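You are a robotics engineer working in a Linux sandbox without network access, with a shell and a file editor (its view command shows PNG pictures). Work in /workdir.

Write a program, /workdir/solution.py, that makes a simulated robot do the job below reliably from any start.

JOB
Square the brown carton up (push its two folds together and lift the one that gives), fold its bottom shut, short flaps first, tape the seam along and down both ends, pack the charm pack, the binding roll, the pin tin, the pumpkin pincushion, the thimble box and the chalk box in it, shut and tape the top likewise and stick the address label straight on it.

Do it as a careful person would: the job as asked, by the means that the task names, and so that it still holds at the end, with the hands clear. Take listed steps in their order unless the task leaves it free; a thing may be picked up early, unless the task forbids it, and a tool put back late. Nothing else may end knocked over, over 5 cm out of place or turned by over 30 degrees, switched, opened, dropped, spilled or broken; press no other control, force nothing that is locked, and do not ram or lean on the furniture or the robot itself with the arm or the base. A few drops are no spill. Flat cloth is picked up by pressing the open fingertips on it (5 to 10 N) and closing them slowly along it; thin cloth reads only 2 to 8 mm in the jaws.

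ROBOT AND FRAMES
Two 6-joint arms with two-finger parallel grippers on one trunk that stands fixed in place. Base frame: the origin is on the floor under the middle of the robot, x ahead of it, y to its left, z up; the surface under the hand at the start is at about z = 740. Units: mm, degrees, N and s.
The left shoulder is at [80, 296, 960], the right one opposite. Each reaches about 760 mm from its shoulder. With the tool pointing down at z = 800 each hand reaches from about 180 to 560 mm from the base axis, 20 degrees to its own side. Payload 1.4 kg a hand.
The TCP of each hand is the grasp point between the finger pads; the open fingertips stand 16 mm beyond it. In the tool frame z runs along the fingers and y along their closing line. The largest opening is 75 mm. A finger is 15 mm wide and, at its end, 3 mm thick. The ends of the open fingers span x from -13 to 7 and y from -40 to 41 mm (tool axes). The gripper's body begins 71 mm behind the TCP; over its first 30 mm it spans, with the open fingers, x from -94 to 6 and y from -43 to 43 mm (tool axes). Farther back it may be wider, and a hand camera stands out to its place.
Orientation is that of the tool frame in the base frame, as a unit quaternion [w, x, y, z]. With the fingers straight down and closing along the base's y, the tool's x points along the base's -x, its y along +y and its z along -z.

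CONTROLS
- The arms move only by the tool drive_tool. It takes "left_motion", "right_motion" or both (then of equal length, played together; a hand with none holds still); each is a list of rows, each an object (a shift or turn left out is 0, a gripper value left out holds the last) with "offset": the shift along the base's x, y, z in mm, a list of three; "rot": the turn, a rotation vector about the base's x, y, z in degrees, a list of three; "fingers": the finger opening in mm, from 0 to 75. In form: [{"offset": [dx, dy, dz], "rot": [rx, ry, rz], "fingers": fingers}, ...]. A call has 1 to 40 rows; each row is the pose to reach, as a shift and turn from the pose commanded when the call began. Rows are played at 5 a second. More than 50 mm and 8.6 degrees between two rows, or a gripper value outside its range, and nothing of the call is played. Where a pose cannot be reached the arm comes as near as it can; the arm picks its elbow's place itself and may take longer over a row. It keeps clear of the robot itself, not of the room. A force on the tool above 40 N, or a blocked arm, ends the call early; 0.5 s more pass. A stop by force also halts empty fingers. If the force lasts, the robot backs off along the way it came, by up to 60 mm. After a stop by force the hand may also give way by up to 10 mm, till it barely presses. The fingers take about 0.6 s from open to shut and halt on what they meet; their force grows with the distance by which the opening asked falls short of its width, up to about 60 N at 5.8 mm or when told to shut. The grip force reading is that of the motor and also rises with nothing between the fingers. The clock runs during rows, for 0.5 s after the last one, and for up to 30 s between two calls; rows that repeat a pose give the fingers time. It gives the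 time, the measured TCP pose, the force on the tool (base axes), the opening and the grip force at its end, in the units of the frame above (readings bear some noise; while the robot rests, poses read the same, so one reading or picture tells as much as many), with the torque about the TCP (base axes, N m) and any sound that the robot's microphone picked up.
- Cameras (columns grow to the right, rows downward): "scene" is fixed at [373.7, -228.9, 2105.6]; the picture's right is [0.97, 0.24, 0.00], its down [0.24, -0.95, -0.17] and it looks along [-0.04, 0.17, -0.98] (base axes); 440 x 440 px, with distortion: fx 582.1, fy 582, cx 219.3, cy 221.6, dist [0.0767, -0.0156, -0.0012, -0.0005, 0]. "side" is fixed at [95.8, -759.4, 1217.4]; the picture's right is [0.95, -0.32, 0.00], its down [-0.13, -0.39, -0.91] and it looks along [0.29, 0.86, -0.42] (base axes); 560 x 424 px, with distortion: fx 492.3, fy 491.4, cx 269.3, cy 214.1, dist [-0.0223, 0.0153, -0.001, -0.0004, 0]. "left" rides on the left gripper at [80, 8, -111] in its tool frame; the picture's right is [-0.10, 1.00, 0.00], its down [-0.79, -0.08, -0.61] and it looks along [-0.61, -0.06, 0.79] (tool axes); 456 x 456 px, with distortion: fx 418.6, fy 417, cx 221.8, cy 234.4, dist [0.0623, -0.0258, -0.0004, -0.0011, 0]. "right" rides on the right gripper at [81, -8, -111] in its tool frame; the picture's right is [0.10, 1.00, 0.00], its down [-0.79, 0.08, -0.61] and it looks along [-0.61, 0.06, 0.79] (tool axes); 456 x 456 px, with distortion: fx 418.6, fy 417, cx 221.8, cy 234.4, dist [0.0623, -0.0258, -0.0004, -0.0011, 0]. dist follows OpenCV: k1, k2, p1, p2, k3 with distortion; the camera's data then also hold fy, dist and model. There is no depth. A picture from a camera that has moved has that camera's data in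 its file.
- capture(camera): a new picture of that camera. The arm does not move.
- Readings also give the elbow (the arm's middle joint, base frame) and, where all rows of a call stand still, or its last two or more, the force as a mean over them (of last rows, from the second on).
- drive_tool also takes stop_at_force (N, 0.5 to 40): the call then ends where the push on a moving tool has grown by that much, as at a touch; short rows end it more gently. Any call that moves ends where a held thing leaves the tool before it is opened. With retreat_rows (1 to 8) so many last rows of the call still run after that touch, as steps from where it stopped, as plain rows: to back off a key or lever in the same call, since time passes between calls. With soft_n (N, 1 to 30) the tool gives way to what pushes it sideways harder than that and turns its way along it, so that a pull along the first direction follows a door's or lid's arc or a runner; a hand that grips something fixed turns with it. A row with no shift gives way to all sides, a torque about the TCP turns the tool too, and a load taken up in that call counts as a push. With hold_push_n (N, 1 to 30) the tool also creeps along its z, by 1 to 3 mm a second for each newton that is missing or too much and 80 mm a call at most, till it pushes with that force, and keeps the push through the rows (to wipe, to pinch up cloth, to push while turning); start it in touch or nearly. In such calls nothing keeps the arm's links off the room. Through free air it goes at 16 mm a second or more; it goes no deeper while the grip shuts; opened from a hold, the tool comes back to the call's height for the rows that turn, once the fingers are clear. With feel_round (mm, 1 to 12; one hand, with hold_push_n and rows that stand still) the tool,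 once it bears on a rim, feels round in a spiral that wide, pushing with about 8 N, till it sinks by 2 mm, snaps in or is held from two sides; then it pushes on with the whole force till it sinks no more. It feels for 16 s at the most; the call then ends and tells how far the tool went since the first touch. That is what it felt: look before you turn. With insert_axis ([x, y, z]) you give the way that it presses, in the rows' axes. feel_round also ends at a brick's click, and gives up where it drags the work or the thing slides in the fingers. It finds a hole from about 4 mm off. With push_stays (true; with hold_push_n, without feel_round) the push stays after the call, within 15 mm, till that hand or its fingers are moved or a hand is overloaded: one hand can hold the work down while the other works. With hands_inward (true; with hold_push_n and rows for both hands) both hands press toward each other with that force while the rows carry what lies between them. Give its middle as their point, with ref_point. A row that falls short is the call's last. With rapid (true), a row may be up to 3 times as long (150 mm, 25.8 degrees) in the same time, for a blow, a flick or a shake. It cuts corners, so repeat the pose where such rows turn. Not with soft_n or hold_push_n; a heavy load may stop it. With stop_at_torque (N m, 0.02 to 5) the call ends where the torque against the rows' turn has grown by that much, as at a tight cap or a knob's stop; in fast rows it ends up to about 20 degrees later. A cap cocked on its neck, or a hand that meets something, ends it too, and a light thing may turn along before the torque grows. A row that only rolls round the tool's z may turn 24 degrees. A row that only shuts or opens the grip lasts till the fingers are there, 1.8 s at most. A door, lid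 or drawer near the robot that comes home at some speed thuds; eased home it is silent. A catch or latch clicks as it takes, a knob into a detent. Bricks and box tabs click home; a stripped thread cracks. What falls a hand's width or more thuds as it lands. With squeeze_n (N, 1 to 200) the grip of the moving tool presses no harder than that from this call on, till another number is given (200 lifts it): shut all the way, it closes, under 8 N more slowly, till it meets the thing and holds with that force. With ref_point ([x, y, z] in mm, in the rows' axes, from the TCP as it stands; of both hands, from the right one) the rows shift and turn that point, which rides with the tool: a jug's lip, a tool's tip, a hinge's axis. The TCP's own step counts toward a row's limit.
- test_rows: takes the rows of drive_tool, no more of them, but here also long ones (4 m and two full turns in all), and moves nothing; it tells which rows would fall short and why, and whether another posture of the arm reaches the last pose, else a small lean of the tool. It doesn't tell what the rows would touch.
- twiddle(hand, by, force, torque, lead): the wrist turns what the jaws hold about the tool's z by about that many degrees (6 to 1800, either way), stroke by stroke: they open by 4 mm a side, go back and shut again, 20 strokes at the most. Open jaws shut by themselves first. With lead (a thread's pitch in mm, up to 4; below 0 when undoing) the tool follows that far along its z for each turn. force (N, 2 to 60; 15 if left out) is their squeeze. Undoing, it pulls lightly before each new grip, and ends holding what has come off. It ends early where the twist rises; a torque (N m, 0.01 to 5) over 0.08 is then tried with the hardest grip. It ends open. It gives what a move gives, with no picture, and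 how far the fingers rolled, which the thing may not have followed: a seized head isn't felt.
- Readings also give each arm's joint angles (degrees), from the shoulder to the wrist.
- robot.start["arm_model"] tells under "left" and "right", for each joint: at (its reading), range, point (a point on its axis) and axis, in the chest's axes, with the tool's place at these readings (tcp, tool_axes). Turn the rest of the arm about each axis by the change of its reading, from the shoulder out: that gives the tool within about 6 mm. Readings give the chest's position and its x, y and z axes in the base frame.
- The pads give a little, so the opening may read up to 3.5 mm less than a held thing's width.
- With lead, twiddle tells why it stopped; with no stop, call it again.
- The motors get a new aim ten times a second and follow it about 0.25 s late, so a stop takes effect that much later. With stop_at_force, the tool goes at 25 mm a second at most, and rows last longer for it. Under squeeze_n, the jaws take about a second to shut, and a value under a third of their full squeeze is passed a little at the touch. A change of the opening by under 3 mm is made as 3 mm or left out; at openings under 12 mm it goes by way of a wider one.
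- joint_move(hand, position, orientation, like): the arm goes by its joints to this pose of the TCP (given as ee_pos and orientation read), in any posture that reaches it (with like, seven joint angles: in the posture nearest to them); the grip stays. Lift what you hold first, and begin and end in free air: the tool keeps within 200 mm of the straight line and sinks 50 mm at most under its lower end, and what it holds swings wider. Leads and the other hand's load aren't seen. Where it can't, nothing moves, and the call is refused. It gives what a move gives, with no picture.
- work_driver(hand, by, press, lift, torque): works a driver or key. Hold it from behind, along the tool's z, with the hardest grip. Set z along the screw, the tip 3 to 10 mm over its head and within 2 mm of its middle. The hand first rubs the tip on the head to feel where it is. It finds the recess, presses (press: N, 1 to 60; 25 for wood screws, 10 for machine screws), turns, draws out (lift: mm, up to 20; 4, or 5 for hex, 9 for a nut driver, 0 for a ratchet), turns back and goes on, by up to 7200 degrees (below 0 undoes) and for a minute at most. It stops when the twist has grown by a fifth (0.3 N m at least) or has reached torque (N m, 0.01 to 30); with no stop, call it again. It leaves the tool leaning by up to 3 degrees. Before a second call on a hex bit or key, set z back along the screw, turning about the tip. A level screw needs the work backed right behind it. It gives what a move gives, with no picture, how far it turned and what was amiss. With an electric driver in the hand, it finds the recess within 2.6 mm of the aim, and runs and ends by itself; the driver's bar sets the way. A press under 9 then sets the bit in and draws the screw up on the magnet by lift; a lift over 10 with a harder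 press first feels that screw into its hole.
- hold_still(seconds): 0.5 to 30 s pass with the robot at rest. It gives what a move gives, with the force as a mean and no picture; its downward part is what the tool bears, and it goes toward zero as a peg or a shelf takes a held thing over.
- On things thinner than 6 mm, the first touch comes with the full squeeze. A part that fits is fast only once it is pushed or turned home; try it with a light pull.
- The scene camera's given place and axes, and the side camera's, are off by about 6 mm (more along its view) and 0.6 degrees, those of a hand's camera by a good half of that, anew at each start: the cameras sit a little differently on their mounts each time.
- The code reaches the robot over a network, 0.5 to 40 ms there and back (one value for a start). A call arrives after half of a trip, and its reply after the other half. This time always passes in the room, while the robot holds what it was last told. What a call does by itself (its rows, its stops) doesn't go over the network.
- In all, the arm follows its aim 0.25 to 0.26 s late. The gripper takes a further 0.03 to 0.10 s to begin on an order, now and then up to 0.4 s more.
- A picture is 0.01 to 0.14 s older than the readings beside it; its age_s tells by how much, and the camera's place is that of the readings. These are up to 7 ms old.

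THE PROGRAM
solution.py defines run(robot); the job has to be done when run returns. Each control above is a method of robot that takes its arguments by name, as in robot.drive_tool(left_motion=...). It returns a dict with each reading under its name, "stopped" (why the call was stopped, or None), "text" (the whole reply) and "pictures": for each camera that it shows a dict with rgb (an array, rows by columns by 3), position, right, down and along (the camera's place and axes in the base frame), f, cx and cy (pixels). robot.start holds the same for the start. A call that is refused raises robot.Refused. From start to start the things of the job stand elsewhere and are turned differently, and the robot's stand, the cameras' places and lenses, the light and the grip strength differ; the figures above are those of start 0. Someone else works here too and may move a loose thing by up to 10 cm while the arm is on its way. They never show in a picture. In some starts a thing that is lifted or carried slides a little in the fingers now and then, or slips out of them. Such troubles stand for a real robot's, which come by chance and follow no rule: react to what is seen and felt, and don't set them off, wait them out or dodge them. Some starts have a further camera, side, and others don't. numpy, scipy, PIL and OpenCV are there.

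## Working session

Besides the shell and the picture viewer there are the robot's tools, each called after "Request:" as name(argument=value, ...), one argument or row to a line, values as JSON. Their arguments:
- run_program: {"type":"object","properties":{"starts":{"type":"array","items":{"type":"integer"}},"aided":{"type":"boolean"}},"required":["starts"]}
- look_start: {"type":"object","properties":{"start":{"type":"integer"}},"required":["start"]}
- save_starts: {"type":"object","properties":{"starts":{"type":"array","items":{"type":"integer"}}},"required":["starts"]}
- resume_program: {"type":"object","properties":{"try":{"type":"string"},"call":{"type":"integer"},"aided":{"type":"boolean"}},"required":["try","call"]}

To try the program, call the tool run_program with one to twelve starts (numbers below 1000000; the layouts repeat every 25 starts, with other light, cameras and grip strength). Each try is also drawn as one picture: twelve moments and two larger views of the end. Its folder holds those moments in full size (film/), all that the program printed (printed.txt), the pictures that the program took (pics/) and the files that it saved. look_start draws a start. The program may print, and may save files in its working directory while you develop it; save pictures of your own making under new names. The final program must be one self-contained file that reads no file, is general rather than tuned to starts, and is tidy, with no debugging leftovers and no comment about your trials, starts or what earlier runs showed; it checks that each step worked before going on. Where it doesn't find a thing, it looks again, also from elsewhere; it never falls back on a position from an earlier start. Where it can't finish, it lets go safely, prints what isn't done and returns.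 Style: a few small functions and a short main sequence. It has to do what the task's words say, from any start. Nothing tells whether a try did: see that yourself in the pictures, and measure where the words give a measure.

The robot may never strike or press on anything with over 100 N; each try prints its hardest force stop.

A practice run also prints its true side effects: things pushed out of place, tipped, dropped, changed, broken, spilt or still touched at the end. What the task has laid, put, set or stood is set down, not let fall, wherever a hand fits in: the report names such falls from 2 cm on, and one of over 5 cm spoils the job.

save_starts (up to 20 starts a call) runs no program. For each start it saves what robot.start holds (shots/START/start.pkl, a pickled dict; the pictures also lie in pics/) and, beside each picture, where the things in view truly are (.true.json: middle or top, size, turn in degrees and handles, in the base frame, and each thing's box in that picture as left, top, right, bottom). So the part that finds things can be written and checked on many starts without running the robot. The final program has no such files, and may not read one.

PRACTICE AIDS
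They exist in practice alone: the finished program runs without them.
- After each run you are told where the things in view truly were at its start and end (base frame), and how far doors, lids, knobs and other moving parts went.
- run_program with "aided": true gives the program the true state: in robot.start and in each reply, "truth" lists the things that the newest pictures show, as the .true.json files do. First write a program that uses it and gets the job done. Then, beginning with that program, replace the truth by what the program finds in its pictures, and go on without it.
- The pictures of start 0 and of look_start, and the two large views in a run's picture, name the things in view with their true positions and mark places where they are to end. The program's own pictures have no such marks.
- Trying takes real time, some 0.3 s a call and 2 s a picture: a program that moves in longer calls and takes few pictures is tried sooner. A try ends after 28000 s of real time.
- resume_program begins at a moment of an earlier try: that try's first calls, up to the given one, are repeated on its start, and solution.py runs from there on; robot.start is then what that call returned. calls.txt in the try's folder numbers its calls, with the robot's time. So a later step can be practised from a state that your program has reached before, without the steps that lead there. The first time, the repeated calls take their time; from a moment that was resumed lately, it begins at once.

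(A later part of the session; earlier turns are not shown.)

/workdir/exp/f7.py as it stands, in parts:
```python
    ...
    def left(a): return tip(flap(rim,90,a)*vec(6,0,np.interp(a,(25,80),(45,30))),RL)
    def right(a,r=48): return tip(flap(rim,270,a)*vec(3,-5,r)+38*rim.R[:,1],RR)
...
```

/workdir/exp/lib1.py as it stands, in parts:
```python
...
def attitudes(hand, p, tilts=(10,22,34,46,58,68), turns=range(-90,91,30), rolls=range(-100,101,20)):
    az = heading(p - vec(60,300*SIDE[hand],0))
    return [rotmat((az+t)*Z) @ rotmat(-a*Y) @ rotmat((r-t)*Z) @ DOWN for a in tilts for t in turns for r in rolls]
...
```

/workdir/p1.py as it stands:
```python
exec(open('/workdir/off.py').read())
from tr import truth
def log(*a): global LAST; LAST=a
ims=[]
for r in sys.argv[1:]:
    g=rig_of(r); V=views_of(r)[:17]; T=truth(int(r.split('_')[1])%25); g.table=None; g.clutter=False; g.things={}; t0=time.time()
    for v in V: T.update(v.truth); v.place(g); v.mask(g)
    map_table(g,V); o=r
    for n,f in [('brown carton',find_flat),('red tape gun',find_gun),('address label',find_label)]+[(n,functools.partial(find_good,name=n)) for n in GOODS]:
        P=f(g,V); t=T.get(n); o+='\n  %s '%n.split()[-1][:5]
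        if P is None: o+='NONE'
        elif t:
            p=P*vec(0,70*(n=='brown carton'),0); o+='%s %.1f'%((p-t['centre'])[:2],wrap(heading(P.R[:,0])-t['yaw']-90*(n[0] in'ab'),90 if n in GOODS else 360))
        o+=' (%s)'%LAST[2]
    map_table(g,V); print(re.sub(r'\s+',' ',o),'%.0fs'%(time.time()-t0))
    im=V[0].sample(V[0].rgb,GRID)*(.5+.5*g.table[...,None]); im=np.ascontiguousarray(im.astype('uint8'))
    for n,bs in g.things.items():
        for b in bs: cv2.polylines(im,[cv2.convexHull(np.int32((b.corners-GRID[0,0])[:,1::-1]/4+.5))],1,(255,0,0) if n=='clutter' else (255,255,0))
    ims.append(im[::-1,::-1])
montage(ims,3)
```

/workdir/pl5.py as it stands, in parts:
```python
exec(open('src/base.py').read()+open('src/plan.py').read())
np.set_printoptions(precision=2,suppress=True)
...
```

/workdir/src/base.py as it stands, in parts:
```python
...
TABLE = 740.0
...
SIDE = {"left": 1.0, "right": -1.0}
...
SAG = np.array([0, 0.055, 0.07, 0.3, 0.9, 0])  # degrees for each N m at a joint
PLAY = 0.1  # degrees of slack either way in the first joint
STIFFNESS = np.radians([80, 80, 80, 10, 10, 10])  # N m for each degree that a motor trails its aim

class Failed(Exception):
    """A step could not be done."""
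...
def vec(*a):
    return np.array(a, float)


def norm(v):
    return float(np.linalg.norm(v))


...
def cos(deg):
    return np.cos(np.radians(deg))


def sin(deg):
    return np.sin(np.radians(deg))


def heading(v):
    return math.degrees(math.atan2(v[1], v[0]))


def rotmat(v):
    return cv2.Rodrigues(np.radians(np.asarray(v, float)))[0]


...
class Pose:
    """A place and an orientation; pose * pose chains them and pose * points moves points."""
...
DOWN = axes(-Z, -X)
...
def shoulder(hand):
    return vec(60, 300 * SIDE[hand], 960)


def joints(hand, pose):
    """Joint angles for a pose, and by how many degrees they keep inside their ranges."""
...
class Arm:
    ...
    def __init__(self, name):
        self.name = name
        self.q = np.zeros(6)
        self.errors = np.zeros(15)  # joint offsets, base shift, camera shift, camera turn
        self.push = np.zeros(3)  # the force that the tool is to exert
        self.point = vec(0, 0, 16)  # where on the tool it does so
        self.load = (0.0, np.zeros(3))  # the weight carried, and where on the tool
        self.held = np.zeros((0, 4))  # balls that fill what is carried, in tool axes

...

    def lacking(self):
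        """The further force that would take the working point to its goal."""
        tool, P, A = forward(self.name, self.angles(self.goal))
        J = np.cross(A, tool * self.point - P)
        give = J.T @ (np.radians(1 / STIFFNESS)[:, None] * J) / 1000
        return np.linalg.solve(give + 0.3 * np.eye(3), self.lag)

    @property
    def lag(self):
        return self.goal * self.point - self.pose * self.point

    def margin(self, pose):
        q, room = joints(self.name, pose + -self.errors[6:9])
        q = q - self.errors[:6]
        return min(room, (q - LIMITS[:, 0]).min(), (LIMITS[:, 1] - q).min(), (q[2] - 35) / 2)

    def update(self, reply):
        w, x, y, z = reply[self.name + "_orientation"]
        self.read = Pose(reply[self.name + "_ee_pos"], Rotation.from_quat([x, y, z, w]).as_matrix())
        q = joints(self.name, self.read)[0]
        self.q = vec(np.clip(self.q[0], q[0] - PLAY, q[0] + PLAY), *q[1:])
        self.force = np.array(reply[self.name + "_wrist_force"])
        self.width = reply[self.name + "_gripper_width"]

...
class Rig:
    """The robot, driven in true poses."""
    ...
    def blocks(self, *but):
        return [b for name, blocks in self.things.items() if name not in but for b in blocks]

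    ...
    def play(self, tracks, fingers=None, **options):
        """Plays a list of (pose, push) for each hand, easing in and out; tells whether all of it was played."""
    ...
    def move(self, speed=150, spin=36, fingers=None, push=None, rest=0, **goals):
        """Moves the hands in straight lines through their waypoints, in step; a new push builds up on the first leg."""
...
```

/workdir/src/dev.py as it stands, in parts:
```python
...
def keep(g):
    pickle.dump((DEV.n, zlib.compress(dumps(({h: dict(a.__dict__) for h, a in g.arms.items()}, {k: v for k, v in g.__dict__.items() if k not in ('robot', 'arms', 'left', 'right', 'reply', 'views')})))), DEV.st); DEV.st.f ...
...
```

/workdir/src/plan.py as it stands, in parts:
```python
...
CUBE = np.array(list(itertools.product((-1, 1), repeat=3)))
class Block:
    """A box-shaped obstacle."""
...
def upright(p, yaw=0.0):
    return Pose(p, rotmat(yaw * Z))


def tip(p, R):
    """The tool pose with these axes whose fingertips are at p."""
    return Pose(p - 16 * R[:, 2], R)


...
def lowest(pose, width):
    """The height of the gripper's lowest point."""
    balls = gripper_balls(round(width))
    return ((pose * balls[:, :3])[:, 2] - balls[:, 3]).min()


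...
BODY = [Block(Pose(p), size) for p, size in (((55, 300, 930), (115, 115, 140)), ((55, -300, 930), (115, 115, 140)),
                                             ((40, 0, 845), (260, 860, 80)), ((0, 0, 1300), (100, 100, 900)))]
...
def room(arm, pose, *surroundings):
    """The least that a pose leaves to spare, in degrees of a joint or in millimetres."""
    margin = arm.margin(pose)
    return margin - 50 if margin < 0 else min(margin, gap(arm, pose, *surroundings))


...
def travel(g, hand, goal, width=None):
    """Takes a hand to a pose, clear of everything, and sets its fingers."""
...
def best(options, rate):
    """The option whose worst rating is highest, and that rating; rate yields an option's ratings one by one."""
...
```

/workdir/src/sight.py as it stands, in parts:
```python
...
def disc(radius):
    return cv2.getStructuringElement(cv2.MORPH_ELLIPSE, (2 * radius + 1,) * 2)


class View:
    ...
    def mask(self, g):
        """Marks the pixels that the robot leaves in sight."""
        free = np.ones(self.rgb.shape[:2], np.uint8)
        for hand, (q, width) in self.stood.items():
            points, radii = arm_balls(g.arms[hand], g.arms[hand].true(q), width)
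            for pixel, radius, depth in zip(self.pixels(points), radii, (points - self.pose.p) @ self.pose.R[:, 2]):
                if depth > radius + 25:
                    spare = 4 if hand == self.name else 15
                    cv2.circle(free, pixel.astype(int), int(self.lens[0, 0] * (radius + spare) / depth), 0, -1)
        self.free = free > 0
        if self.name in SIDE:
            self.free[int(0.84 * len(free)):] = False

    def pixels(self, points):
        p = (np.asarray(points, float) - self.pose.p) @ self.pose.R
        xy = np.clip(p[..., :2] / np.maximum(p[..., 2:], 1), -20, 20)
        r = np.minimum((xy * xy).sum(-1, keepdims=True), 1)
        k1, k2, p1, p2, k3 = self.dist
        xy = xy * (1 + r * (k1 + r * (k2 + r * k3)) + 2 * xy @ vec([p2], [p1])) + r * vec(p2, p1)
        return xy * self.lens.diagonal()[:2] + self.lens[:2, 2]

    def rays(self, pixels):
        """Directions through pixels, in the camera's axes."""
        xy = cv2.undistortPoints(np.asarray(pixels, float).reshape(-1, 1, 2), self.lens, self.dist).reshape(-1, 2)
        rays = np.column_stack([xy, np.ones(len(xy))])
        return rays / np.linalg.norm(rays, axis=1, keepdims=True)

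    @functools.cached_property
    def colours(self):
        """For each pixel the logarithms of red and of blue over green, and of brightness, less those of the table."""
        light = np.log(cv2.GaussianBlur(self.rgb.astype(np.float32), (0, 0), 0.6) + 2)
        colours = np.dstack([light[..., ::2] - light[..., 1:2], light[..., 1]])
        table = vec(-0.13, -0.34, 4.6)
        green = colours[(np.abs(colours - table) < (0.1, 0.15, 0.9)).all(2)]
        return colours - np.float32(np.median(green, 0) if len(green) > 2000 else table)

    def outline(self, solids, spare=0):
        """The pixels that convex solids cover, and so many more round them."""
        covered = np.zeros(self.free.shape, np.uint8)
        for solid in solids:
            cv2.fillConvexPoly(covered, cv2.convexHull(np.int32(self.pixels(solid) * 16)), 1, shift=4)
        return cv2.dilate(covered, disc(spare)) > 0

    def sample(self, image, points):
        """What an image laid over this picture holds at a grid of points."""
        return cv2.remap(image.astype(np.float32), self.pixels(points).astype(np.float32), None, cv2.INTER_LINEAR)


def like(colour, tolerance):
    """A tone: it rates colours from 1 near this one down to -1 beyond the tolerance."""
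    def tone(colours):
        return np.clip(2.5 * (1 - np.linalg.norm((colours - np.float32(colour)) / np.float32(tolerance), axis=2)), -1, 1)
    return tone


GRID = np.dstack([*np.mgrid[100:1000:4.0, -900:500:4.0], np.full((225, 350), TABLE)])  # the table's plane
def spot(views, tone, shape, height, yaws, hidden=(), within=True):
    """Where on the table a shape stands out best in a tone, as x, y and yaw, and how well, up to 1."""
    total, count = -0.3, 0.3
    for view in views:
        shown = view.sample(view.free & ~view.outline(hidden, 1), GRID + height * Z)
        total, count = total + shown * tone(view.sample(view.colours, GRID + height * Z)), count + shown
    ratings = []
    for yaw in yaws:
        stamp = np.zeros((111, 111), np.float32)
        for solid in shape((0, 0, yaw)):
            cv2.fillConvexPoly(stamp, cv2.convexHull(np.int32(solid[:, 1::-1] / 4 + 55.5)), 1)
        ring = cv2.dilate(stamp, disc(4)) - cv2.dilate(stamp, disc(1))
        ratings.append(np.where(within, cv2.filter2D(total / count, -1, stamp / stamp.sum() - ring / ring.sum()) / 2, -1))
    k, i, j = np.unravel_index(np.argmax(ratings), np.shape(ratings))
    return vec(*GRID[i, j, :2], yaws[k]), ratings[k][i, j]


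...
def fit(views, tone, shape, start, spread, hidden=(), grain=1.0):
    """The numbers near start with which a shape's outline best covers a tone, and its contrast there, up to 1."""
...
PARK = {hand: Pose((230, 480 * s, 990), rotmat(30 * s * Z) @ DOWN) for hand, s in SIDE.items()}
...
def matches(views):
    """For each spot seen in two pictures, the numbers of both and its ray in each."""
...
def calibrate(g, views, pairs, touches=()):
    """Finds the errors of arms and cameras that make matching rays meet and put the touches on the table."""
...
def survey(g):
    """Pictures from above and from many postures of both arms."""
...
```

```bash
cd /workdir; cat > src/things.py <<'E'


# ---------------------------------------------------------------- the things on the table

BROWN = like((0.37, -0.2, 0), (0.17, 0.19, 9))
RED = like((1.1, 0.1, 0), (0.62, 0.3, 9))
SLATE = like((0.11, 0.3, -0.8), (0.13, 0.22, 1.0))
WHITE = like((0.17, 0.17, 0.65), (0.17, 0.25, 0.7))
PALETTE = dict(table=(0, 0.02, -0.1), teal=(-0.36, 0.06, -0.1), green=(0, -0.45, -0.3), grey=(0.12, 0.23, -0.1),
               white=(0.19, 0.13, 0.5), tan=(0.28, -0.14, 0), purple=(0.46, 0.58, -0.8), pink=(0.5, 0.11, 0),
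               orange=(0.66, -0.46, -0.2), red=(1.15, 0.14, -0.9))
REACH = np.any([np.linalg.norm((GRID - shoulder(hand))[..., :2], axis=2) < 800 for hand in SIDE], axis=0)
ROUND = np.array([(cos(a), sin(a), z) for z in (-1, 1) for a in range(0, 360, 30)])
SQUARE = np.tile(CUBE, (3, 1))
PLUMP = np.array([(r * cos(a), r * sin(a), z) for r, z in ((0.65, -1), (1, -0.5), (1, 0.25), (0.6, 0.85)) for a in range(0, 360, 30)])
GOODS = {  # form, size, and the percentages of its colours
    "pumpkin pincushion": (PLUMP, (51, 51, 32), dict(orange=92, green=4, tan=4)),
    "chalk box": (CUBE, (66, 42, 20), dict(white=54, pink=23, red=23)),
    "thimble box": (CUBE, (36, 36, 32), dict(purple=40, white=38, grey=14, table=8)),
    "binding roll": (ROUND, (52, 52, 38), dict(green=44, tan=40, table=13, white=3)),
    "charm pack": (CUBE, (55, 55, 24), dict(tan=48, grey=31, white=21)),
    "pin tin": (ROUND, (50, 50, 21), dict(white=48, table=21, grey=19, teal=12))}


def placed(numbers):
    """The frame on the table at an x, a y and a yaw."""
    return upright((*numbers[:2], TABLE), numbers[2])


def part(form, centre, size):
    return form * np.array(size) / 2 + centre


def rigid(*parts):
    """The shape of a thing that is made of these convex parts."""
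    return lambda numbers: placed(numbers) * np.array(parts)


FLAT = rigid(part(CUBE, (0, 70, 3), (242, 200, 6)), part(CUBE, (0, -70, 10), (242, 200, 5)), part(CUBE, (0, 0, 4), (234, 338, 6)))
GUN = rigid(part(SQUARE, (-90.5, -17, 29), (127, 22, 30)), part(ROUND, (34, 10, 54), (72, 72, 2)))
LABEL = rigid(part(CUBE, (0, 0, 75), (90, 56, 0.4)))


def gun_blocks(gun):
    return [Block(gun * Pose(p), size) for p, size in (((-90, -17, 22), (128, 24, 44)), ((34, 10, 29), (108, 80, 58)),
                                                       ((34, 10, 29), (80, 108, 58)), ((117, -22, 28), (76, 82, 56)))]


def solids(blocks):
    return [block.corners for block in blocks]


def filled(colours):
    """The tone of anything but bare table, with each edge halfway up its blur."""
    apart = np.linalg.norm((colours - np.float32((0, 0.01, -0.1))) / np.float32((0.085, 0.16, 1.6)), axis=2)
    tones = np.clip(2.5 * (apart / np.maximum(1, 0.42 * cv2.dilate(apart, disc(3))) - 1), -1, 1)
    return cv2.morphologyEx(tones, cv2.MORPH_CLOSE, disc(2))


def likeness(views, mix, height, radius, hidden):
    """For each place on the table, how well the colours round it match a mix, up to 1."""
    shares = 1e-3
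    for view in views:
        colours = view.sample(view.colours, GRID + height * Z).reshape(-1, 3)
        nearest = cdist(colours, list(PALETTE.values()), "sqeuclidean", w=(1, 1, 0.02)).argmin(1).reshape(GRID.shape[:2])
        shares = shares + np.eye(len(PALETTE))[nearest] * view.shows(GRID + height * Z, hidden)[..., None]
    shares = np.abs(cv2.filter2D(shares, -1, disc(radius // 4)))
    return np.sqrt(shares / shares.sum(2, keepdims=True)) @ np.sqrt([mix.get(colour, 0) / 100 for colour in PALETTE])


def map_table(g, views):
    """Notes where the table is, and as clutter whatever else stands on it; what is large and white is a leaning board."""
    bare, white, seen = False, False, False
    for view in views:
        bare |= view.sample(view.free & (filled(view.colours) < 0), GRID) > 0.5
        white |= view.sample(view.free & (WHITE(view.colours) > 0), GRID) > 0.5
        seen |= view.shows(GRID, solids(g.blocks("clutter") + BODY[2:3]), 4) > 0.99
    wide = cv2.morphologyEx(np.uint8(bare), cv2.MORPH_OPEN, disc(2))
    _, numbers, stats, _ = cv2.connectedComponentsWithStats(wide)
    g.table = cv2.fillConvexPoly(0 * wide, cv2.convexHull(cv2.findNonZero(wide * (stats[numbers, 4] > 500))), 1)
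    lumps = cv2.morphologyEx((seen & ~bare) * cv2.erode(g.table, disc(2)), cv2.MORPH_OPEN, disc(2))
    _, numbers, stats, _ = cv2.connectedComponentsWithStats(lumps)
    boards = lumps * (np.bincount(numbers.ravel(), white.ravel()) > 500 + 0.5 * stats[:, 4])[numbers]
    heights = np.where(boards, np.minimum(np.cumsum(boards, 0) // 8 + 1, 5) * 56, 40 * lumps)
    g.things["clutter"] = []
    for height in np.unique(heights)[1:]:
        level = cv2.morphologyEx(np.uint8(heights == height), cv2.MORPH_OPEN, disc(2))
        for contour in cv2.findContours(level, cv2.RETR_EXTERNAL, cv2.CHAIN_APPROX_SIMPLE)[0]:
            centre, size, yaw = cv2.minAreaRect(np.float32(GRID[contour[..., 1], contour[..., 0], :2]))
            g.things["clutter"].append(Block(placed((*centre, yaw)) + height / 2 * Z, (*size, height)))


def find(g, views, name, tone, shape, height, yaws, within=True):
    """The x, y and yaw of a thing, or None if the pictures do not show it."""
    hidden = solids(g.blocks(name, "clutter"))
    numbers, rating = spot(views, tone, shape, height, yaws, hidden, g.table & REACH & within)
    numbers, contrast = fit(views, tone, shape, numbers, (6, 6, 8 * (len(yaws) > 1)), hidden, 0.6)
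    log(name, numbers, "%.2f %.2f" % (rating, contrast))
    return numbers if rating > 0.2 and contrast > 0.15 else None


def find_flat(g, views):
    """The frame of the flat carton, with y toward the fold where its short panel lies on top."""
    numbers = find(g, views, "carton", BROWN, FLAT, 8, range(-90, 90, 6))
    if numbers is not None:
        slots = np.array([[(x, y + d, 10) for x in (-105, -85, -65, 65, 85, 105) for y in (30, -30)] for d in range(-6, 7)])
        darkest = views[0].sample(views[0].colours[..., 2], placed(numbers) * slots).min(0).reshape(-1, 2).mean(0)
        flat = placed(numbers + 180 * Z * darkest.argmin())
        g.things["carton"] = [Block(flat * Pose(6 * Z), (242, 340, 12))]
        return flat


def find_gun(g, views):
    """The frame of the tape gun, with x from its handle to its roller."""
    numbers = find(g, views, "gun", RED, GUN, 48, range(0, 360, 8))
    if numbers is not None:
        g.things["gun"] = gun_blocks(placed(numbers))
        return placed(numbers)


def find_label(g, views):
    """The frame under the label, with x from its free end onto the feeder."""
    likely = likeness(views, dict(grey=50, white=50), 75, 50, solids(g.blocks("label", "clutter"))) > 0.75
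    numbers = find(g, views, "label", WHITE, LABEL, 75, range(0, 180, 8), likely)
    if numbers is not None:
        ends = placed(numbers) * np.array([[(x, y, 75) for x in (70, -70)] for y in range(-50, 51, 10)])
        label = placed(numbers + 180 * Z * sum(view.sample(SLATE(view.colours) * view.free, ends).sum(0) for view in views).argmax())
        g.things["label"] = [Block(label * Pose((37.5, 0, 38)), (118, 120, 76)), Block(label * Pose(75 * Z), (90, 56, 2))]
        return label


def find_good(g, views, name):
    """The frame under one of the goods."""
    form, size, mix = GOODS[name]
    likely = likeness(views, mix, 16, 26, solids(g.blocks(*GOODS, "clutter"))) * (g.table & REACH)
    yaws = range(0, 180, 10) if form is CUBE else (0,)
    numbers = find(g, views, name, filled, rigid(part(form, size[2] / 2 * Z, size)), size[2] / 2, yaws, likely > max(0.85, likely.max() - 0.03))
    log(name, numbers, "%.2f" % likely.max())
    if numbers is not None:
        g.things[name] = [Block(placed(numbers) * Pose(size[2] / 2 * Z), size)]
        return placed(numbers)


FINDERS = dict(carton=find_flat, gun=find_gun, label=find_label, **{name: functools.partial(find_good, name=name) for name in GOODS})


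def take_stock(g, views):
    """The frames of all things, with None for those that the pictures do not show."""
    map_table(g, views)
    frames = {name: finder(g, views) for name, finder in FINDERS.items()}
    map_table(g, views)
    return frames


def clearance(g, *but):
    """For each place on the table, the mm to the nearest thing or to the table's edge."""
    free = g.table.copy()
    for solid in solids(g.blocks(*but)):
        cv2.fillConvexPoly(free, cv2.convexHull(np.int32((solid - GRID[0, 0])[:, 1::-1] / 4 + 0.5)), 0)
    return 4 * cv2.distanceTransform(free, cv2.DIST_L2, 5)


def touch_table(g, hand):
    """Sets a hand's fingertips on a free place of the table; gives the arm and its joint angles there."""
    arm, away = g.arms[hand], GRID - shoulder(hand)
    handy = np.minimum(clearance(g), 60) - np.abs(np.linalg.norm(away, axis=2) - 450) / 6 - np.abs(GRID[..., 1]) / 20
    place = GRID.reshape(-1, 3)[handy.argmax()]
    pose, _ = best((tip(place, R) for R in attitudes(hand, place, (10, 25, 40))), lambda p: [room(arm, p, 0, g.blocks())])
    travel(g, hand, pose + 60 * Z, 0)
    g.move(**{hand: pose + 20 * Z})
    hanging = arm.lag[2]
    for depth in range(-10, 40, 5):
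        g.move(speed=25, **{hand: pose + -depth * Z})
        log(hand, depth, arm.lag[2], lowest(arm.pose, 0), arm.force)
        if arm.lag[2] < hanging - 12:
            touch = arm, arm.q
            g.move(**{hand: pose + 100 * Z})
            travel(g, hand, PARK[hand], 75)
            return touch
    raise Failed(f"the {hand} hand does not feel the table")


def get_ready(g):
    """Calibrates the arms and the cameras; gives the frames of the things."""
    views = survey(g)
    pairs = matches(views)
    calibrate(g, views, pairs)
    take_stock(g, views)
    g.play({hand: [(PARK[hand], 0 * Z)] for hand in SIDE})
    calibrate(g, views, pairs, [touch_table(g, hand) for hand in SIDE])
    return take_stock(g, views)
E
python3 - <<'E'
s=open('src/sight.py').read()
s=s.replace('''        return cv2.remap(image.astype(np.float32), self.pixels(points).astype(np.float32), None, cv2.INTER_LINEAR)
''','''        return cv2.remap(image.astype(np.float32), self.pixels(points).astype(np.float32), None, cv2.INTER_LINEAR)

    def shows(self, points, hidden, spare=1):
        """Which of a grid of points are in sight past the robot and some solids."""
        return self.sample(self.free & ~self.outline(hidden, spare), points)
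''').replace("view.sample(view.free & ~view.outline(hidden, 1), GRID + height * Z)","view.shows(GRID + height * Z, hidden)")
open('src/sight.py','w').write(s)
s=open('src/plan.py').read()
s=s.replace('''@functools.cache
def gripper_balls''','''def attitudes(hand, p, leans=(10, 22, 34, 46, 58, 68), turns=range(-90, 91, 30), rolls=range(-100, 101, 25)):
    """Tool axes to choose from at a point: leaning away from the shoulder, turned to either side, and rolled."""
    out = heading(p - shoulder(hand))
    return [rotmat((out + t) * Z) @ rotmat(-a * Y) @ rotmat((r - t) * Z) @ DOWN for a in leans for t in turns for r in rolls]


@functools.cache
def gripper_balls''')
open('src/plan.py','w').write(s)
s=open('src/base.py').read()
s=s.replace("        self.q = np.zeros(6)\n","        self.motors = np.zeros(6)\n")
s=s.replace("self.q = vec(np.clip(self.q[0], q[0] - PLAY, q[0] + PLAY), *q[1:])","self.motors = vec(np.clip(self.motors[0], q[0] - PLAY, q[0] + PLAY), *q[1:])")
s=s.replace('''    @property
    def pose(self):''','''    @property
    def q(self):
        """The joint angles, less what the joints give under the tool's push."""
        torques = STIFFNESS * (joints(self.name, self.aim)[0] - self.motors)
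        return self.motors - SAG * (torques - np.clip(torques, -FRICTION, FRICTION))

    @property
    def pose(self):''')
s=s.replace("STIFFNESS = np.radians","FRICTION = np.array([0.3, 0.7, 0.7, 0.07, 0.03, 0.03])  # N m\nSTIFFNESS = np.radians")
open('src/base.py','w').write(s)
s=open('p1.py').read()
s=s.replace("def log(*a): global LAST; LAST=a","LAST=[]\ndef log(*a): LAST.append(a[2])").replace("' (%s)'%LAST[2]","' (%s)'%' '.join(LAST).replace('0.','.'); LAST.clear()")
open('p1.py','w').write(s)
E
python3 p1.py 057_{0,1,3,7,15,22}
cat > exp/c2.py <<'E'
def run(robot):
    g = Rig(robot); g.frames = get_ready(g)
    log(g.left.errors); log(g.right.errors); log(g.errors); keep(g)
E
./mk exp/c2.py
```

```text
057_0 carto [-8.6 1.7] 0.6 (.89 .42) gun [-3.2 2.7] 0.2 (.63 .36) label [-7.8 5.1] 0.4 (.90 .66) pincu [-7.2 5.1] -29.0 (.81 .51 1.00) box [-8.4 7.8] 2.5 (.51 .39 .99) box [-8.5 6.2] 3.6 (.52 .48 1.00) roll [-10. 6.6] 7.0 (.58 .31 .99) pack [-10.2 2. ] 2.6 (.78 .33 1.00) tin [-8.6 3.2] 0.0 (.79 .43 1.00) 10s
057_1 carto [-5.8 -7.2] -0.6 (.90 .21) gun [-6. -9.] -0.3 (.68 .50) label [-8.4 -8.7] -0.7 (.73 .39) pincu [-5.6 -7.2] 0.0 (.80 .55 .99) box [-8.2 -7.8] 1.1 (.51 .36 .98) box NONE (.33 .13 .99) roll [-5.4 -7.5] 8.0 (.33 .30 .99) pack [-5.4 -5.1] -1.1 (.78 .42 1.00) tin [-6.7 -7.9] -5.0 (.67 .33 1.00) 11s
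057_3 carto [-3.2 4.1] 0.3 (.88 .44) gun [-0.1 0.5] 0.3 (.57 .32) label [-1.4 1.3] -0.2 (.84 .56) pincu [-2.1 4.5] -7.0 (.78 .23 1.00) box [-3.1 0.7] -0.1 (.67 .68 .99) box [-5.8 2. ] 3.3 (.63 .26 .99) roll [-2.8 1.7] -35.0 (.66 .43 .97) pack [-3. 2.3] 1.0 (.75 .24 1.00) tin [-2. 2.6] -20.0 (.70 .39 1.00) 10s
057_7 carto [-5.4 -5.2] 0.6 (.85 .37) gun [-3. -6.8] -0.4 (.57 .30) label [-1.9 -3.5] 0.5 (.81 .41) pincu [-3. -4.] 19.0 (.81 .40 1.00) box [-1.7 -1.6] 0.4 (.59 .30 1.00) box [-4. -3.3] -1.7 (.68 .38 .99) roll [-3.4 -5.9] -35.0 (.54 .37 .99) pack [-5.3 -4.7] -0.4 (.64 .35 1.00) tin [-3.7 -2.5] -19.0 (.67 .34 1.00) 9s
057_15 carto [-7.5 -0.8] -0.4 (.87 .48) gun [-5. 2.5] 1.4 (.52 .29) label [-9.2 2.4] 0.1 (.85 .66) pincu [-6.8 -0.4] 29.0 (.84 .43 1.00) box [-7.4 0.4] -1.1 (.64 .61 1.00) box [-9. 0.4] 0.0 (.59 .66 1.00) roll [-8.5 -1.7] -31.0 (.44 .24 .98) pack [-8.3 -0.7] 1.0 (.84 .61 1.00) tin [-7.5 -0.4] 24.0 (.72 .47 1.00) 10s
057_22 carto [-9.4 -5.5] 0.4 (.81 .53) gun [-7. -7.1] 2.7 (.60 .34) label [-9.6 -4. ] 0.1 (.82 .71) pincu NONE (.38 .09 1.00) box [-7.6 -4.8] -0.8 (.71 .70 .99) box [-9.3 -4.9] 0.0 (.60 .64 .98) roll [-7.7 -4.8] -45.0 (.68 .50 .98) pack [-7.6 -5.7] 0.5 (.80 .59 1.00) tin [-10.6 -4.7] 30.0 (.45 .41 .99) 10s
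```

```bash
cd /workdir; python3 - <<'E'
s=open('src/sight.py').read()
s=s.replace('''"""Marks the pixels that the robot leaves in sight."""
        free = np.ones(self.rgb.shape[:2], np.uint8)
''','''"""Marks the pixels that the robot leaves in sight and that have the table behind them."""
        free = np.ones(self.rgb.shape[:2], np.uint8)
        if g.table is not None:
            rays = (self.rays(np.dstack(np.indices(free.shape)[::-1])) @ self.pose.R.T).reshape(*free.shape, 3)
            ground = self.pose.p + rays * (TABLE - self.pose.p[2]) / np.minimum(rays[..., 2:], -0.01)
            free = cv2.remap(g.table, np.float32((ground - GRID[0, 0])[..., 1::-1] / 4), None, cv2.INTER_NEAREST)
''')
open('src/sight.py','w').write(s)
E
./mk exp/c2.py
```

```text
(no output)
```

Request:
run_program(
  starts=[0,1,2,5,8,11,14,15,16,17,18,22],
  aided=true,
)

```text
start 0: the program crashed; ended at 0 s after 0 calls; force stops 0; side effects: none; picture: runs/058_start0/film.png
truly, at the start (base frame, mm): brown carton middle [348.0, -25.0, 742.0], turned -90.0 degrees; charm pack middle [253.0, 155.0, 752.0], turned -90.0 degrees; brown carton inside top [303.0, -25.0, 813.0], turned -90.0 degrees; binding roll middle [266.0, 282.0, 759.0], turned 173.0 degrees; pin tin middle [343.0, 155.0, 750.0], turned -90.0 degrees; pumpkin pincushion middle [458.0, 222.0, 756.0], turned -61.0 degrees; thimble box middle [541.0, 300.0, 756.0], turned -100.0 degrees; chalk box middle [433.0, 312.0, 750.0], turned -172.0 degrees; address label middle [531.0, 205.0, 815.0], turned -90.0 degrees; brown carton left bottom flap middle [266.0, 5.0, 748.0], turned to 0.0 degrees (shut 90.0, open 0.0); brown carton front bottom flap middle [262.0, -25.0, 742.0], turned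 to 0.0 degrees (shut 90.0, open 0.0); brown carton left wall middle [348.0, 5.0, 748.0], turned to 2.0 degrees (shut 90.0, open 0.0); brown carton back bottom flap middle [262.0, -165.0, 751.0], turned to 0.0 degrees (shut 90.0, open 0.0); brown carton left top flap middle [430.0, 5.0, 748.0], turned to 0.0 degrees (shut 90.0, open 0.0); brown carton back wall middle [348.0, -165.0, 751.0], turned to 178.0 degrees (shut 90.0, open 0.0); brown carton front top flap middle [434.0, -25.0, 742.0], turned to 0.0 degrees (shut 90.0, open 0.0)
truly, at the end (base frame, mm): brown carton middle [348.0, -25.0, 742.0], turned -90.0 degrees; charm pack middle [253.0, 155.0, 752.0], turned -90.0 degrees; brown carton inside top [303.0, -25.0, 813.0], turned -90.0 degrees; binding roll middle [266.0, 282.0, 759.0], turned 173.0 degrees; pin tin middle [343.0, 155.0, 750.0], turned -90.0 degrees; pumpkin pincushion middle [458.0, 222.0, 756.0], turned -61.0 degrees; thimble box middle [541.0, 300.0, 756.0], turned -100.0 degrees; chalk box middle [433.0, 312.0, 750.0], turned -172.0 degrees; address label middle [531.0, 205.0, 815.0], turned -90.0 degrees; brown carton left bottom flap middle [266.0, 5.0, 748.0], turned to 0.0 degrees (shut 90.0, open 0.0); brown carton front bottom flap middle [262.0, -25.0, 742.0], turned to 0.0 degrees (shut 90.0, open 0.0); brown carton left wall middle [348.0, 5.0, 748.0], turned to 2.0 degrees (shut 90.0, open 0.0); brown carton back bottom flap middle [262.0, -165.0, 751.0], turned to 0.0 degrees (shut 90.0, open 0.0); brown carton left top flap middle [430.0, 5.0, 748.0], turned to 0.0 degrees (shut 90.0, open 0.0); brown carton back wall middle [348.0, -165.0, 751.0], turned to 178.0 degrees (shut 90.0, open 0.0); brown carton front top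 flap middle [434.0, -25.0, 742.0], turned to 0.0 degrees (shut 90.0, open 0.0)
truly, parts that move: brown carton left bottom flap turns from 90 (shut) to 0 (open) degrees: 0 at the start, 0 to 0 on the way, 0 at the end; brown carton front bottom flap turns from 90 (shut) to 0 (open) degrees: 0 at the start, 0 to 0 on the way, 0 at the end; brown carton left wall turns from 90 (shut) to 0 (open) degrees: 2 at the start, 2 to 2 on the way, 2 at the end; brown carton back bottom flap turns from 90 (shut) to 0 (open) degrees: 0 at the start, 0 to 0 on the way, 0 at the end; brown carton left top flap turns from 90 (shut) to 0 (open) degrees: 0 at the start, 0 to 0 on the way, 0 at the end; brown carton back wall turns from 90 (shut) to 0 (open) degrees: 178 at the start, 178 to 178 on the way, 178 at the end; brown carton front top flap turns from 90 (shut) to 0 (open) degrees: 0 at the start, 0 to 0 on the way, 0 at the end
Traceback (most recent call last):
  File "solution.py", line 937, in run
    g = Rig(robot); g.frames = get_ready(g)
  File "solution.py", line 914, in _rig2
    _rig(g, Taped(robot)); DEV.g = g
    ~~~~^^^^^^^^^^^^^^^^^
  File "solution.py", line 236, in __init__
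    arm.aim, arm.goal = arm.read, arm.pose
                                  ^^^^^^^^
  File "solution.py", line 221, in pose
    return self.true(self.q)
                     ^^^^^^
  File "solution.py", line 216, in q
    torques = STIFFNESS * (joints(self.name, self.aim)[0] - self.motors)
                                             ^^^^^^^^
AttributeError: 'Arm' object has no attribute 'aim'

start 1: the program crashed; ended at 0 s after 0 calls; force stops 0; side effects: none; picture: runs/058_start1/film.png
truly, at the start (base frame, mm): brown carton middle [464.0, -28.0, 742.0], turned -22.0 degrees; charm pack middle [396.0, 222.0, 752.0], turned -69.0 degrees; brown carton inside top [447.0, -69.0, 813.0], turned -22.0 degrees; binding roll middle [434.0, 320.0, 759.0], turned -98.0 degrees; pin tin middle [542.0, 158.0, 750.0], turned 95.0 degrees; pumpkin pincushion middle [478.0, 228.0, 756.0], turned -90.0 degrees; thimble box middle [369.0, 325.0, 756.0], turned -84.0 degrees; chalk box middle [578.0, 315.0, 750.0], turned -157.0 degrees; address label middle [625.0, 195.0, 815.0], turned -98.0 degrees; brown carton left bottom flap middle [405.0, -93.0, 748.0], turned to 0.0 degrees (shut 90.0, open 0.0); brown carton front bottom flap middle [431.0, -108.0, 742.0], turned to 0.0 degrees (shut 90.0, open 0.0); brown carton left wall middle [436.0, -16.0, 748.0], turned to 2.0 degrees (shut 90.0, open 0.0); brown carton left top flap middle [467.0, 60.0, 748.0], turned to 0.0 degrees (shut 90.0, open 0.0); brown carton front top flap middle [496.0, 52.0, 742.0], turned to 0.0 degrees (shut 90.0, open 0.0); brown carton back bottom flap middle [561.0, -160.0, 751.0], turned to 0.0 degrees (shut 90.0, open 0.0); brown carton back wall middle [593.0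, -80.0, 751.0], turned to 178.0 degrees (shut 90.0, open 0.0)
truly, at the end (base frame, mm): brown carton middle [464.0, -28.0, 742.0], turned -22.0 degrees; charm pack middle [396.0, 222.0, 752.0], turned -69.0 degrees; brown carton inside top [447.0, -69.0, 813.0], turned -22.0 degrees; binding roll middle [434.0, 320.0, 759.0], turned -98.0 degrees; pin tin middle [542.0, 158.0, 750.0], turned 95.0 degrees; pumpkin pincushion middle [478.0, 228.0, 756.0], turned -90.0 degrees; thimble box middle [369.0, 325.0, 756.0], turned -84.0 degrees; chalk box middle [578.0, 315.0, 750.0], turned -157.0 degrees; address label middle [625.0, 195.0, 815.0], turned -98.0 degrees; brown carton left bottom flap middle [405.0, -93.0, 748.0], turned to 0.0 degrees (shut 90.0, open 0.0); brown carton front bottom flap middle [431.0, -108.0, 742.0], turned to 0.0 degrees (shut 90.0, open 0.0); brown carton left wall middle [436.0, -16.0, 748.0], turned to 2.0 degrees (shut 90.0, open 0.0); brown carton left top flap middle [467.0, 60.0, 748.0], turned to 0.0 degrees (shut 90.0, open 0.0); brown carton front top flap middle [496.0, 52.0, 742.0], turned to 0.0 degrees (shut 90.0, open 0.0); brown carton back bottom flap middle [561.0, -160.0, 751.0], turned to 0.0 degrees (shut 90.0, open 0.0); brown carton back wall middle [593.0, -80.0, 751.0], turned to 178.0 degrees (shut 90.0, open 0.0)
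truly, parts that move: brown carton left bottom flap turns from 90 (shut) to 0 (open) degrees: 0 at the start, 0 to 0 on the way, 0 at the end; brown carton front bottom flap turns from 90 (shut) to 0 (open) degrees: 0 at the start, 0 to 0 on the way, 0 at the end; brown carton left wall turns from 90 (shut) to 0 (open) degrees: 2 at the start, 2 to 2 on the way, 2 at the end; brown carton left top flap turns from 90 (shut) to 0 (open) degrees: 0 at the start, 0 to 0 on the way, 0 at the end; brown carton front top flap turns from 90 (shut) to 0 (open) degrees: 0 at the start, 0 to 0 on the way, 0 at the end; brown carton back bottom flap turns from 90 (shut) to 0 (open) degrees: 0 at the start, 0 to 0 on the way, 0 at the end; brown carton back wall turns from 90 (shut) to 0 (open) degrees: 178 at the start, 178 to 178 on the way, 178 at the end
Traceback (most recent call last):
  File "solution.py", line 937, in run
    g = Rig(robot); g.frames = get_ready(g)
  File "solution.py", line 914, in _rig2
    _rig(g, Taped(robot)); DEV.g = g
    ~~~~^^^^^^^^^^^^^^^^^
  File "solution.py", line 236, in __init__
    arm.aim, arm.goal = arm.read, arm.pose
                                  ^^^^^^^^
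  File "solution.py", line 221, in pose
    return self.true(self.q)
                     ^^^^^^
  File "solution.py", line 216, in q
    torques = STIFFNESS * (joints(self.name, self.aim)[0] - self.motors)
                                             ^^^^^^^^
AttributeError: 'Arm' object has no attribute 'aim'

start 2: the program crashed; ended at 0 s after 0 calls; force stops 0; side effects: none; picture: runs/058_start2/film.png
truly, at the start (base frame, mm): brown carton middle [498.0, -199.0, 742.0], turned -112.0 degrees; charm pack middle [481.0, -40.0, 752.0], turned -3.0 degrees; brown carton inside top [457.0, -182.0, 813.0], turned -112.0 degrees; binding roll middle [403.0, 49.0, 759.0], turned 14.0 degrees; pin tin middle [510.0, 64.0, 750.0], turned 35.0 degrees; pumpkin pincushion middle [529.0, 160.0, 756.0], turned -86.0 degrees; thimble box middle [636.0, -56.0, 756.0], turned -116.0 degrees; chalk box middle [632.0, 58.0, 750.0], turned -110.0 degrees; address label middle [722.0, 67.0, 815.0], turned -95.0 degrees; brown carton front bottom flap middle [418.0, -166.0, 742.0], turned to 0.0 degrees (shut 90.0, open 0.0); brown carton left bottom flap middle [433.0, -140.0, 748.0], turned to 0.0 degrees (shut 90.0, open 0.0); brown carton back bottom flap middle [366.0, -296.0, 751.0], turned to 0.0 degrees (shut 90.0, open 0.0); brown carton right bottom flap middle [358.0, -326.0, 744.0], turned to -0.0 degrees (shut 90.0, open 0.0); brown carton left wall middle [510.0, -171.0, 748.0], turned to 2.0 degrees (shut 90.0, open 0.0); brown carton back wall middle [446.0, -328.0, 751.0], turned to 178.0 degrees (shut 90.0, open 0.0); brown carton left top flap middle [586.0, -202.0, 748.0], turned to 0.0 degrees (shut 90.0, open 0.0)
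truly, at the end (base frame, mm): brown carton middle [498.0, -199.0, 742.0], turned -112.0 degrees; charm pack middle [481.0, -40.0, 752.0], turned -3.0 degrees; brown carton inside top [457.0, -182.0, 813.0], turned -112.0 degrees; binding roll middle [403.0, 49.0, 759.0], turned 14.0 degrees; pin tin middle [510.0, 64.0, 750.0], turned 35.0 degrees; pumpkin pincushion middle [529.0, 160.0, 756.0], turned -86.0 degrees; thimble box middle [636.0, -56.0, 756.0], turned -116.0 degrees; chalk box middle [632.0, 58.0, 750.0], turned -110.0 degrees; address label middle [722.0, 67.0, 815.0], turned -95.0 degrees; brown carton front bottom flap middle [418.0, -166.0, 742.0], turned to 0.0 degrees (shut 90.0, open 0.0); brown carton left bottom flap middle [433.0, -140.0, 748.0], turned to 0.0 degrees (shut 90.0, open 0.0); brown carton back bottom flap middle [366.0, -296.0, 751.0], turned to 0.0 degrees (shut 90.0, open 0.0); brown carton right bottom flap middle [358.0, -326.0, 744.0], turned to -0.0 degrees (shut 90.0, open 0.0); brown carton left wall middle [510.0, -171.0, 748.0], turned to 2.0 degrees (shut 90.0, open 0.0); brown carton back wall middle [446.0, -328.0, 751.0], turned to 178.0 degrees (shut 90.0, open 0.0); brown carton left top flap middle [586.0, -202.0, 748.0], turned to 0.0 degrees (shut 90.0, open 0.0)
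truly, parts that move: brown carton front bottom flap turns from 90 (shut) to 0 (open) degrees: 0 at the start, 0 to 0 on the way, 0 at the end; brown carton left bottom flap turns from 90 (shut) to 0 (open) degrees: 0 at the start, 0 to 0 on the way, 0 at the end; brown carton back bottom flap turns from 90 (shut) to 0 (open) degrees: 0 at the start, 0 to 0 on the way, 0 at the end; brown carton right bottom flap turns from 90 (shut) to 0 (open) degrees: -0 at the start, -0 to -0 on the way, -0 at the end; brown carton left wall turns from 90 (shut) to 0 (open) degrees: 2 at the start, 2 to 2 on the way, 2 at the end; brown carton back wall turns from 90 (shut) to 0 (open) degrees: 178 at the start, 178 to 178 on the way, 178 at the end; brown carton left top flap turns from 90 (shut) to 0 (open) degrees: 0 at the start, 0 to 0 on the way, 0 at the end
Traceback (most recent call last):
  File "solution.py", line 937, in run
    g = Rig(robot); g.frames = get_ready(g)
  File "solution.py", line 914, in _rig2
    _rig(g, Taped(robot)); DEV.g = g
    ~~~~^^^^^^^^^^^^^^^^^
  File "solution.py", line 236, in __init__
    arm.aim, arm.goal = arm.read, arm.pose
                                  ^^^^^^^^
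  File "solution.py", line 221, in pose
    return self.true(self.q)
                     ^^^^^^
  File "solution.py", line 216, in q
    torques = STIFFNESS * (joints(self.name, self.aim)[0] - self.motors)
                                             ^^^^^^^^
AttributeError: 'Arm' object has no attribute 'aim'

start 5: the program crashed; ended at 0 s after 0 calls; force stops 0; side effects: none; picture: runs/058_start5/film.png
truly, at the start (base frame, mm): brown carton middle [379.0, -240.0, 742.0], turned -77.0 degrees; charm pack middle [324.0, -37.0, 752.0], turned -86.0 degrees; brown carton inside top [335.0, -250.0, 813.0], turned -77.0 degrees; binding roll middle [285.0, 65.0, 759.0], turned -121.0 degrees; pin tin middle [513.0, 6.0, 750.0], turned -171.0 degrees; pumpkin pincushion middle [375.0, 96.0, 756.0], turned 55.0 degrees; thimble box middle [551.0, -145.0, 756.0], turned 68.0 degrees; chalk box middle [418.0, 3.0, 750.0], turned 126.0 degrees; address label middle [631.0, 7.0, 815.0], turned -78.0 degrees; brown carton left bottom flap middle [291.0, -229.0, 748.0], turned to 0.0 degrees (shut 90.0, open 0.0); brown carton front bottom flap middle [294.0, -259.0, 742.0], turned to 0.0 degrees (shut 90.0, open 0.0); brown carton left wall middle [372.0, -210.0, 748.0], turned to 2.0 degrees (shut 90.0, open 0.0); brown carton back bottom flap middle [326.0, -396.0, 751.0], turned to 0.0 degrees (shut 90.0, open 0.0); brown carton back wall middle [410.0, -376.0, 751.0], turned to 178.0 degrees (shut 90.0, open 0.0); brown carton left top flap middle [452.0, -192.0, 748.0], turned to 0.0 degrees (shut 90.0, open 0.0); brown carton front top flap middle [463.0, -220.0, 742.0], turned to 0.0 degrees (shut 90.0, open 0.0)
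truly, at the end (base frame, mm): brown carton middle [379.0, -240.0, 742.0], turned -77.0 degrees; charm pack middle [324.0, -37.0, 752.0], turned -86.0 degrees; brown carton inside top [335.0, -250.0, 813.0], turned -77.0 degrees; binding roll middle [285.0, 65.0, 759.0], turned -121.0 degrees; pin tin middle [513.0, 6.0, 750.0], turned -171.0 degrees; pumpkin pincushion middle [375.0, 96.0, 756.0], turned 55.0 degrees; thimble box middle [551.0, -145.0, 756.0], turned 68.0 degrees; chalk box middle [418.0, 3.0, 750.0], turned 126.0 degrees; address label middle [631.0, 7.0, 815.0], turned -78.0 degrees; brown carton left bottom flap middle [291.0, -229.0, 748.0], turned to 0.0 degrees (shut 90.0, open 0.0); brown carton front bottom flap middle [294.0, -259.0, 742.0], turned to 0.0 degrees (shut 90.0, open 0.0); brown carton left wall middle [372.0, -210.0, 748.0], turned to 2.0 degrees (shut 90.0, open 0.0); brown carton back bottom flap middle [326.0, -396.0, 751.0], turned to 0.0 degrees (shut 90.0, open 0.0); brown carton back wall middle [410.0, -376.0, 751.0], turned to 178.0 degrees (shut 90.0, open 0.0); brown carton left top flap middle [452.0, -192.0, 748.0], turned to 0.0 degrees (shut 90.0, open 0.0); brown carton front top flap middle [463.0, -220.0, 742.0], turned to 0.0 degrees (shut 90.0, open 0.0)
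truly, parts that move: brown carton left bottom flap turns from 90 (shut) to 0 (open) degrees: 0 at the start, 0 to 0 on the way, 0 at the end; brown carton front bottom flap turns from 90 (shut) to 0 (open) degrees: 0 at the start, 0 to 0 on the way, 0 at the end; brown carton left wall turns from 90 (shut) to 0 (open) degrees: 2 at the start, 2 to 2 on the way, 2 at the end; brown carton back bottom flap turns from 90 (shut) to 0 (open) degrees: 0 at the start, 0 to 0 on the way, 0 at the end; brown carton back wall turns from 90 (shut) to 0 (open) degrees: 178 at the start, 178 to 178 on the way, 178 at the end; brown carton left top flap turns from 90 (shut) to 0 (open) degrees: 0 at the start, 0 to 0 on the way, 0 at the end; brown carton front top flap turns from 90 (shut) to 0 (open) degrees: 0 at the start, 0 to 0 on the way, 0 at the end
Traceback (most recent call last):
  File "solution.py", line 937, in run
    g = Rig(robot); g.frames = get_ready(g)
  File "solution.py", line 914, in _rig2
    _rig(g, Taped(robot)); DEV.g = g
    ~~~~^^^^^^^^^^^^^^^^^
  File "solution.py", line 236, in __init__
    arm.aim, arm.goal = arm.read, arm.pose
                                  ^^^^^^^^
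  File "solution.py", line 221, in pose
    return self.true(self.q)
                     ^^^^^^
  File "solution.py", line 216, in q
    torques = STIFFNESS * (joints(self.name, self.aim)[0] - self.motors)
                                             ^^^^^^^^
AttributeError: 'Arm' object has no attribute 'aim'

start 8: the program crashed; ended at 0 s after 0 calls; force stops 0; side effects: none; picture: runs/058_start8/film.png
truly, at the start (base frame, mm): brown carton middle [488.0, -111.0, 742.0], turned -79.0 degrees; charm pack middle [390.0, 57.0, 752.0], turned -170.0 degrees; brown carton inside top [444.0, -119.0, 813.0], turned -79.0 degrees; binding roll middle [592.0, 200.0, 759.0], turned 78.0 degrees; pin tin middle [421.0, 238.0, 750.0], turned -12.0 degrees; pumpkin pincushion middle [501.0, 230.0, 756.0], turned -84.0 degrees; thimble box middle [585.0, 126.0, 756.0], turned -6.0 degrees; chalk box middle [489.0, 64.0, 750.0], turned 40.0 degrees; address label middle [702.0, 149.0, 815.0], turned -62.0 degrees; brown carton left bottom flap middle [401.0, -96.0, 748.0], turned to 0.0 degrees (shut 90.0, open 0.0); brown carton front bottom flap middle [403.0, -127.0, 742.0], turned to 0.0 degrees (shut 90.0, open 0.0); brown carton left wall middle [482.0, -81.0, 748.0], turned to 2.0 degrees (shut 90.0, open 0.0); brown carton back bottom flap middle [429.0, -264.0, 751.0], turned to 0.0 degrees (shut 90.0, open 0.0); brown carton right bottom flap middle [438.0, -293.0, 744.0], turned to -0.0 degrees (shut 90.0, open 0.0); brown carton back wall middle [514.0, -248.0, 751.0], turned to 178.0 degrees (shut 90.0, open 0.0); brown carton left top flap middle [563.0, -66.0, 748.0], turned to 0.0 degrees (shut 90.0, open 0.0)
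truly, at the end (base frame, mm): brown carton middle [488.0, -111.0, 742.0], turned -79.0 degrees; charm pack middle [390.0, 57.0, 752.0], turned -170.0 degrees; brown carton inside top [444.0, -119.0, 813.0], turned -79.0 degrees; binding roll middle [592.0, 200.0, 759.0], turned 78.0 degrees; pin tin middle [421.0, 238.0, 750.0], turned -12.0 degrees; pumpkin pincushion middle [501.0, 230.0, 756.0], turned -84.0 degrees; thimble box middle [585.0, 126.0, 756.0], turned -6.0 degrees; chalk box middle [489.0, 64.0, 750.0], turned 40.0 degrees; address label middle [702.0, 149.0, 815.0], turned -62.0 degrees; brown carton left bottom flap middle [401.0, -96.0, 748.0], turned to 0.0 degrees (shut 90.0, open 0.0); brown carton front bottom flap middle [403.0, -127.0, 742.0], turned to 0.0 degrees (shut 90.0, open 0.0); brown carton left wall middle [482.0, -81.0, 748.0], turned to 2.0 degrees (shut 90.0, open 0.0); brown carton back bottom flap middle [429.0, -264.0, 751.0], turned to 0.0 degrees (shut 90.0, open 0.0); brown carton right bottom flap middle [438.0, -293.0, 744.0], turned to -0.0 degrees (shut 90.0, open 0.0); brown carton back wall middle [514.0, -248.0, 751.0], turned to 178.0 degrees (shut 90.0, open 0.0); brown carton left top flap middle [563.0, -66.0, 748.0], turned to 0.0 degrees (shut 90.0, open 0.0)
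truly, parts that move: brown carton left bottom flap turns from 90 (shut) to 0 (open) degrees: 0 at the start, 0 to 0 on the way, 0 at the end; brown carton front bottom flap turns from 90 (shut) to 0 (open) degrees: 0 at the start, 0 to 0 on the way, 0 at the end; brown carton left wall turns from 90 (shut) to 0 (open) degrees: 2 at the start, 2 to 2 on the way, 2 at the end; brown carton back bottom flap turns from 90 (shut) to 0 (open) degrees: 0 at the start, 0 to 0 on the way, 0 at the end; brown carton right bottom flap turns from 90 (shut) to 0 (open) degrees: -0 at the start, -0 to -0 on the way, -0 at the end; brown carton back wall turns from 90 (shut) to 0 (open) degrees: 178 at the start, 178 to 178 on the way, 178 at the end; brown carton left top flap turns from 90 (shut) to 0 (open) degrees: 0 at the start, 0 to 0 on the way, 0 at the end
Traceback (most recent call last):
  File "solution.py", line 937, in run
    g = Rig(robot); g.frames = get_ready(g)
  File "solution.py", line 914, in _rig2
    _rig(g, Taped(robot)); DEV.g = g
    ~~~~^^^^^^^^^^^^^^^^^
  File "solution.py", line 236, in __init__
    arm.aim, arm.goal = arm.read, arm.pose
                                  ^^^^^^^^
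  File "solution.py", line 221, in pose
    return self.true(self.q)
                     ^^^^^^
  File "solution.py", line 216, in q
    torques = STIFFNESS * (joints(self.name, self.aim)[0] - self.motors)
                                             ^^^^^^^^
AttributeError: 'Arm' object has no attribute 'aim'

start 11: the program crashed; ended at 0 s after 0 calls; force stops 0; side effects: none; picture: runs/058_start11/film.png
truly, at the start (base frame, mm): charm pack middle [253.0, 42.0, 752.0], turned 138.0 degrees; brown carton inside top [272.0, -157.0, 813.0], turned -82.0 degrees; binding roll middle [282.0, 132.0, 759.0], turned 158.0 degrees; pin tin middle [416.0, 95.0, 750.0], turned 91.0 degrees; pumpkin pincushion middle [429.0, 7.0, 756.0], turned 177.0 degrees; thimble box middle [516.0, -101.0, 756.0], turned -92.0 degrees; chalk box middle [419.0, 184.0, 750.0], turned 121.0 degrees; address label middle [509.0, 161.0, 815.0], turned -104.0 degrees; brown carton back wall middle [337.0, -289.0, 751.0], turned to 178.0 degrees (shut 90.0, open 0.0); brown carton back bottom flap middle [251.0, -302.0, 751.0], turned to 0.0 degrees (shut 90.0, open 0.0); brown carton right wall middle [341.0, -319.0, 744.0], turned to 2.0 degrees (shut 90.0, open 0.0); brown carton back top flap middle [422.0, -277.0, 751.0], turned to 0.0 degrees (shut 90.0, open 0.0); brown carton left wall middle [312.0, -121.0, 748.0], turned to 2.0 degrees (shut 90.0, open 0.0); brown carton right bottom flap middle [259.0, -331.0, 744.0], turned to -0.0 degrees (shut 90.0, open 0.0); brown carton front bottom flap middle [231.0, -163.0, 742.0], turned to 0.0 degrees (shut 90.0, open 0.0); brown carton left bottom flap middle [231.0, -133.0, 748.0], turned to 0.0 degrees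 (shut 90.0, open 0.0)
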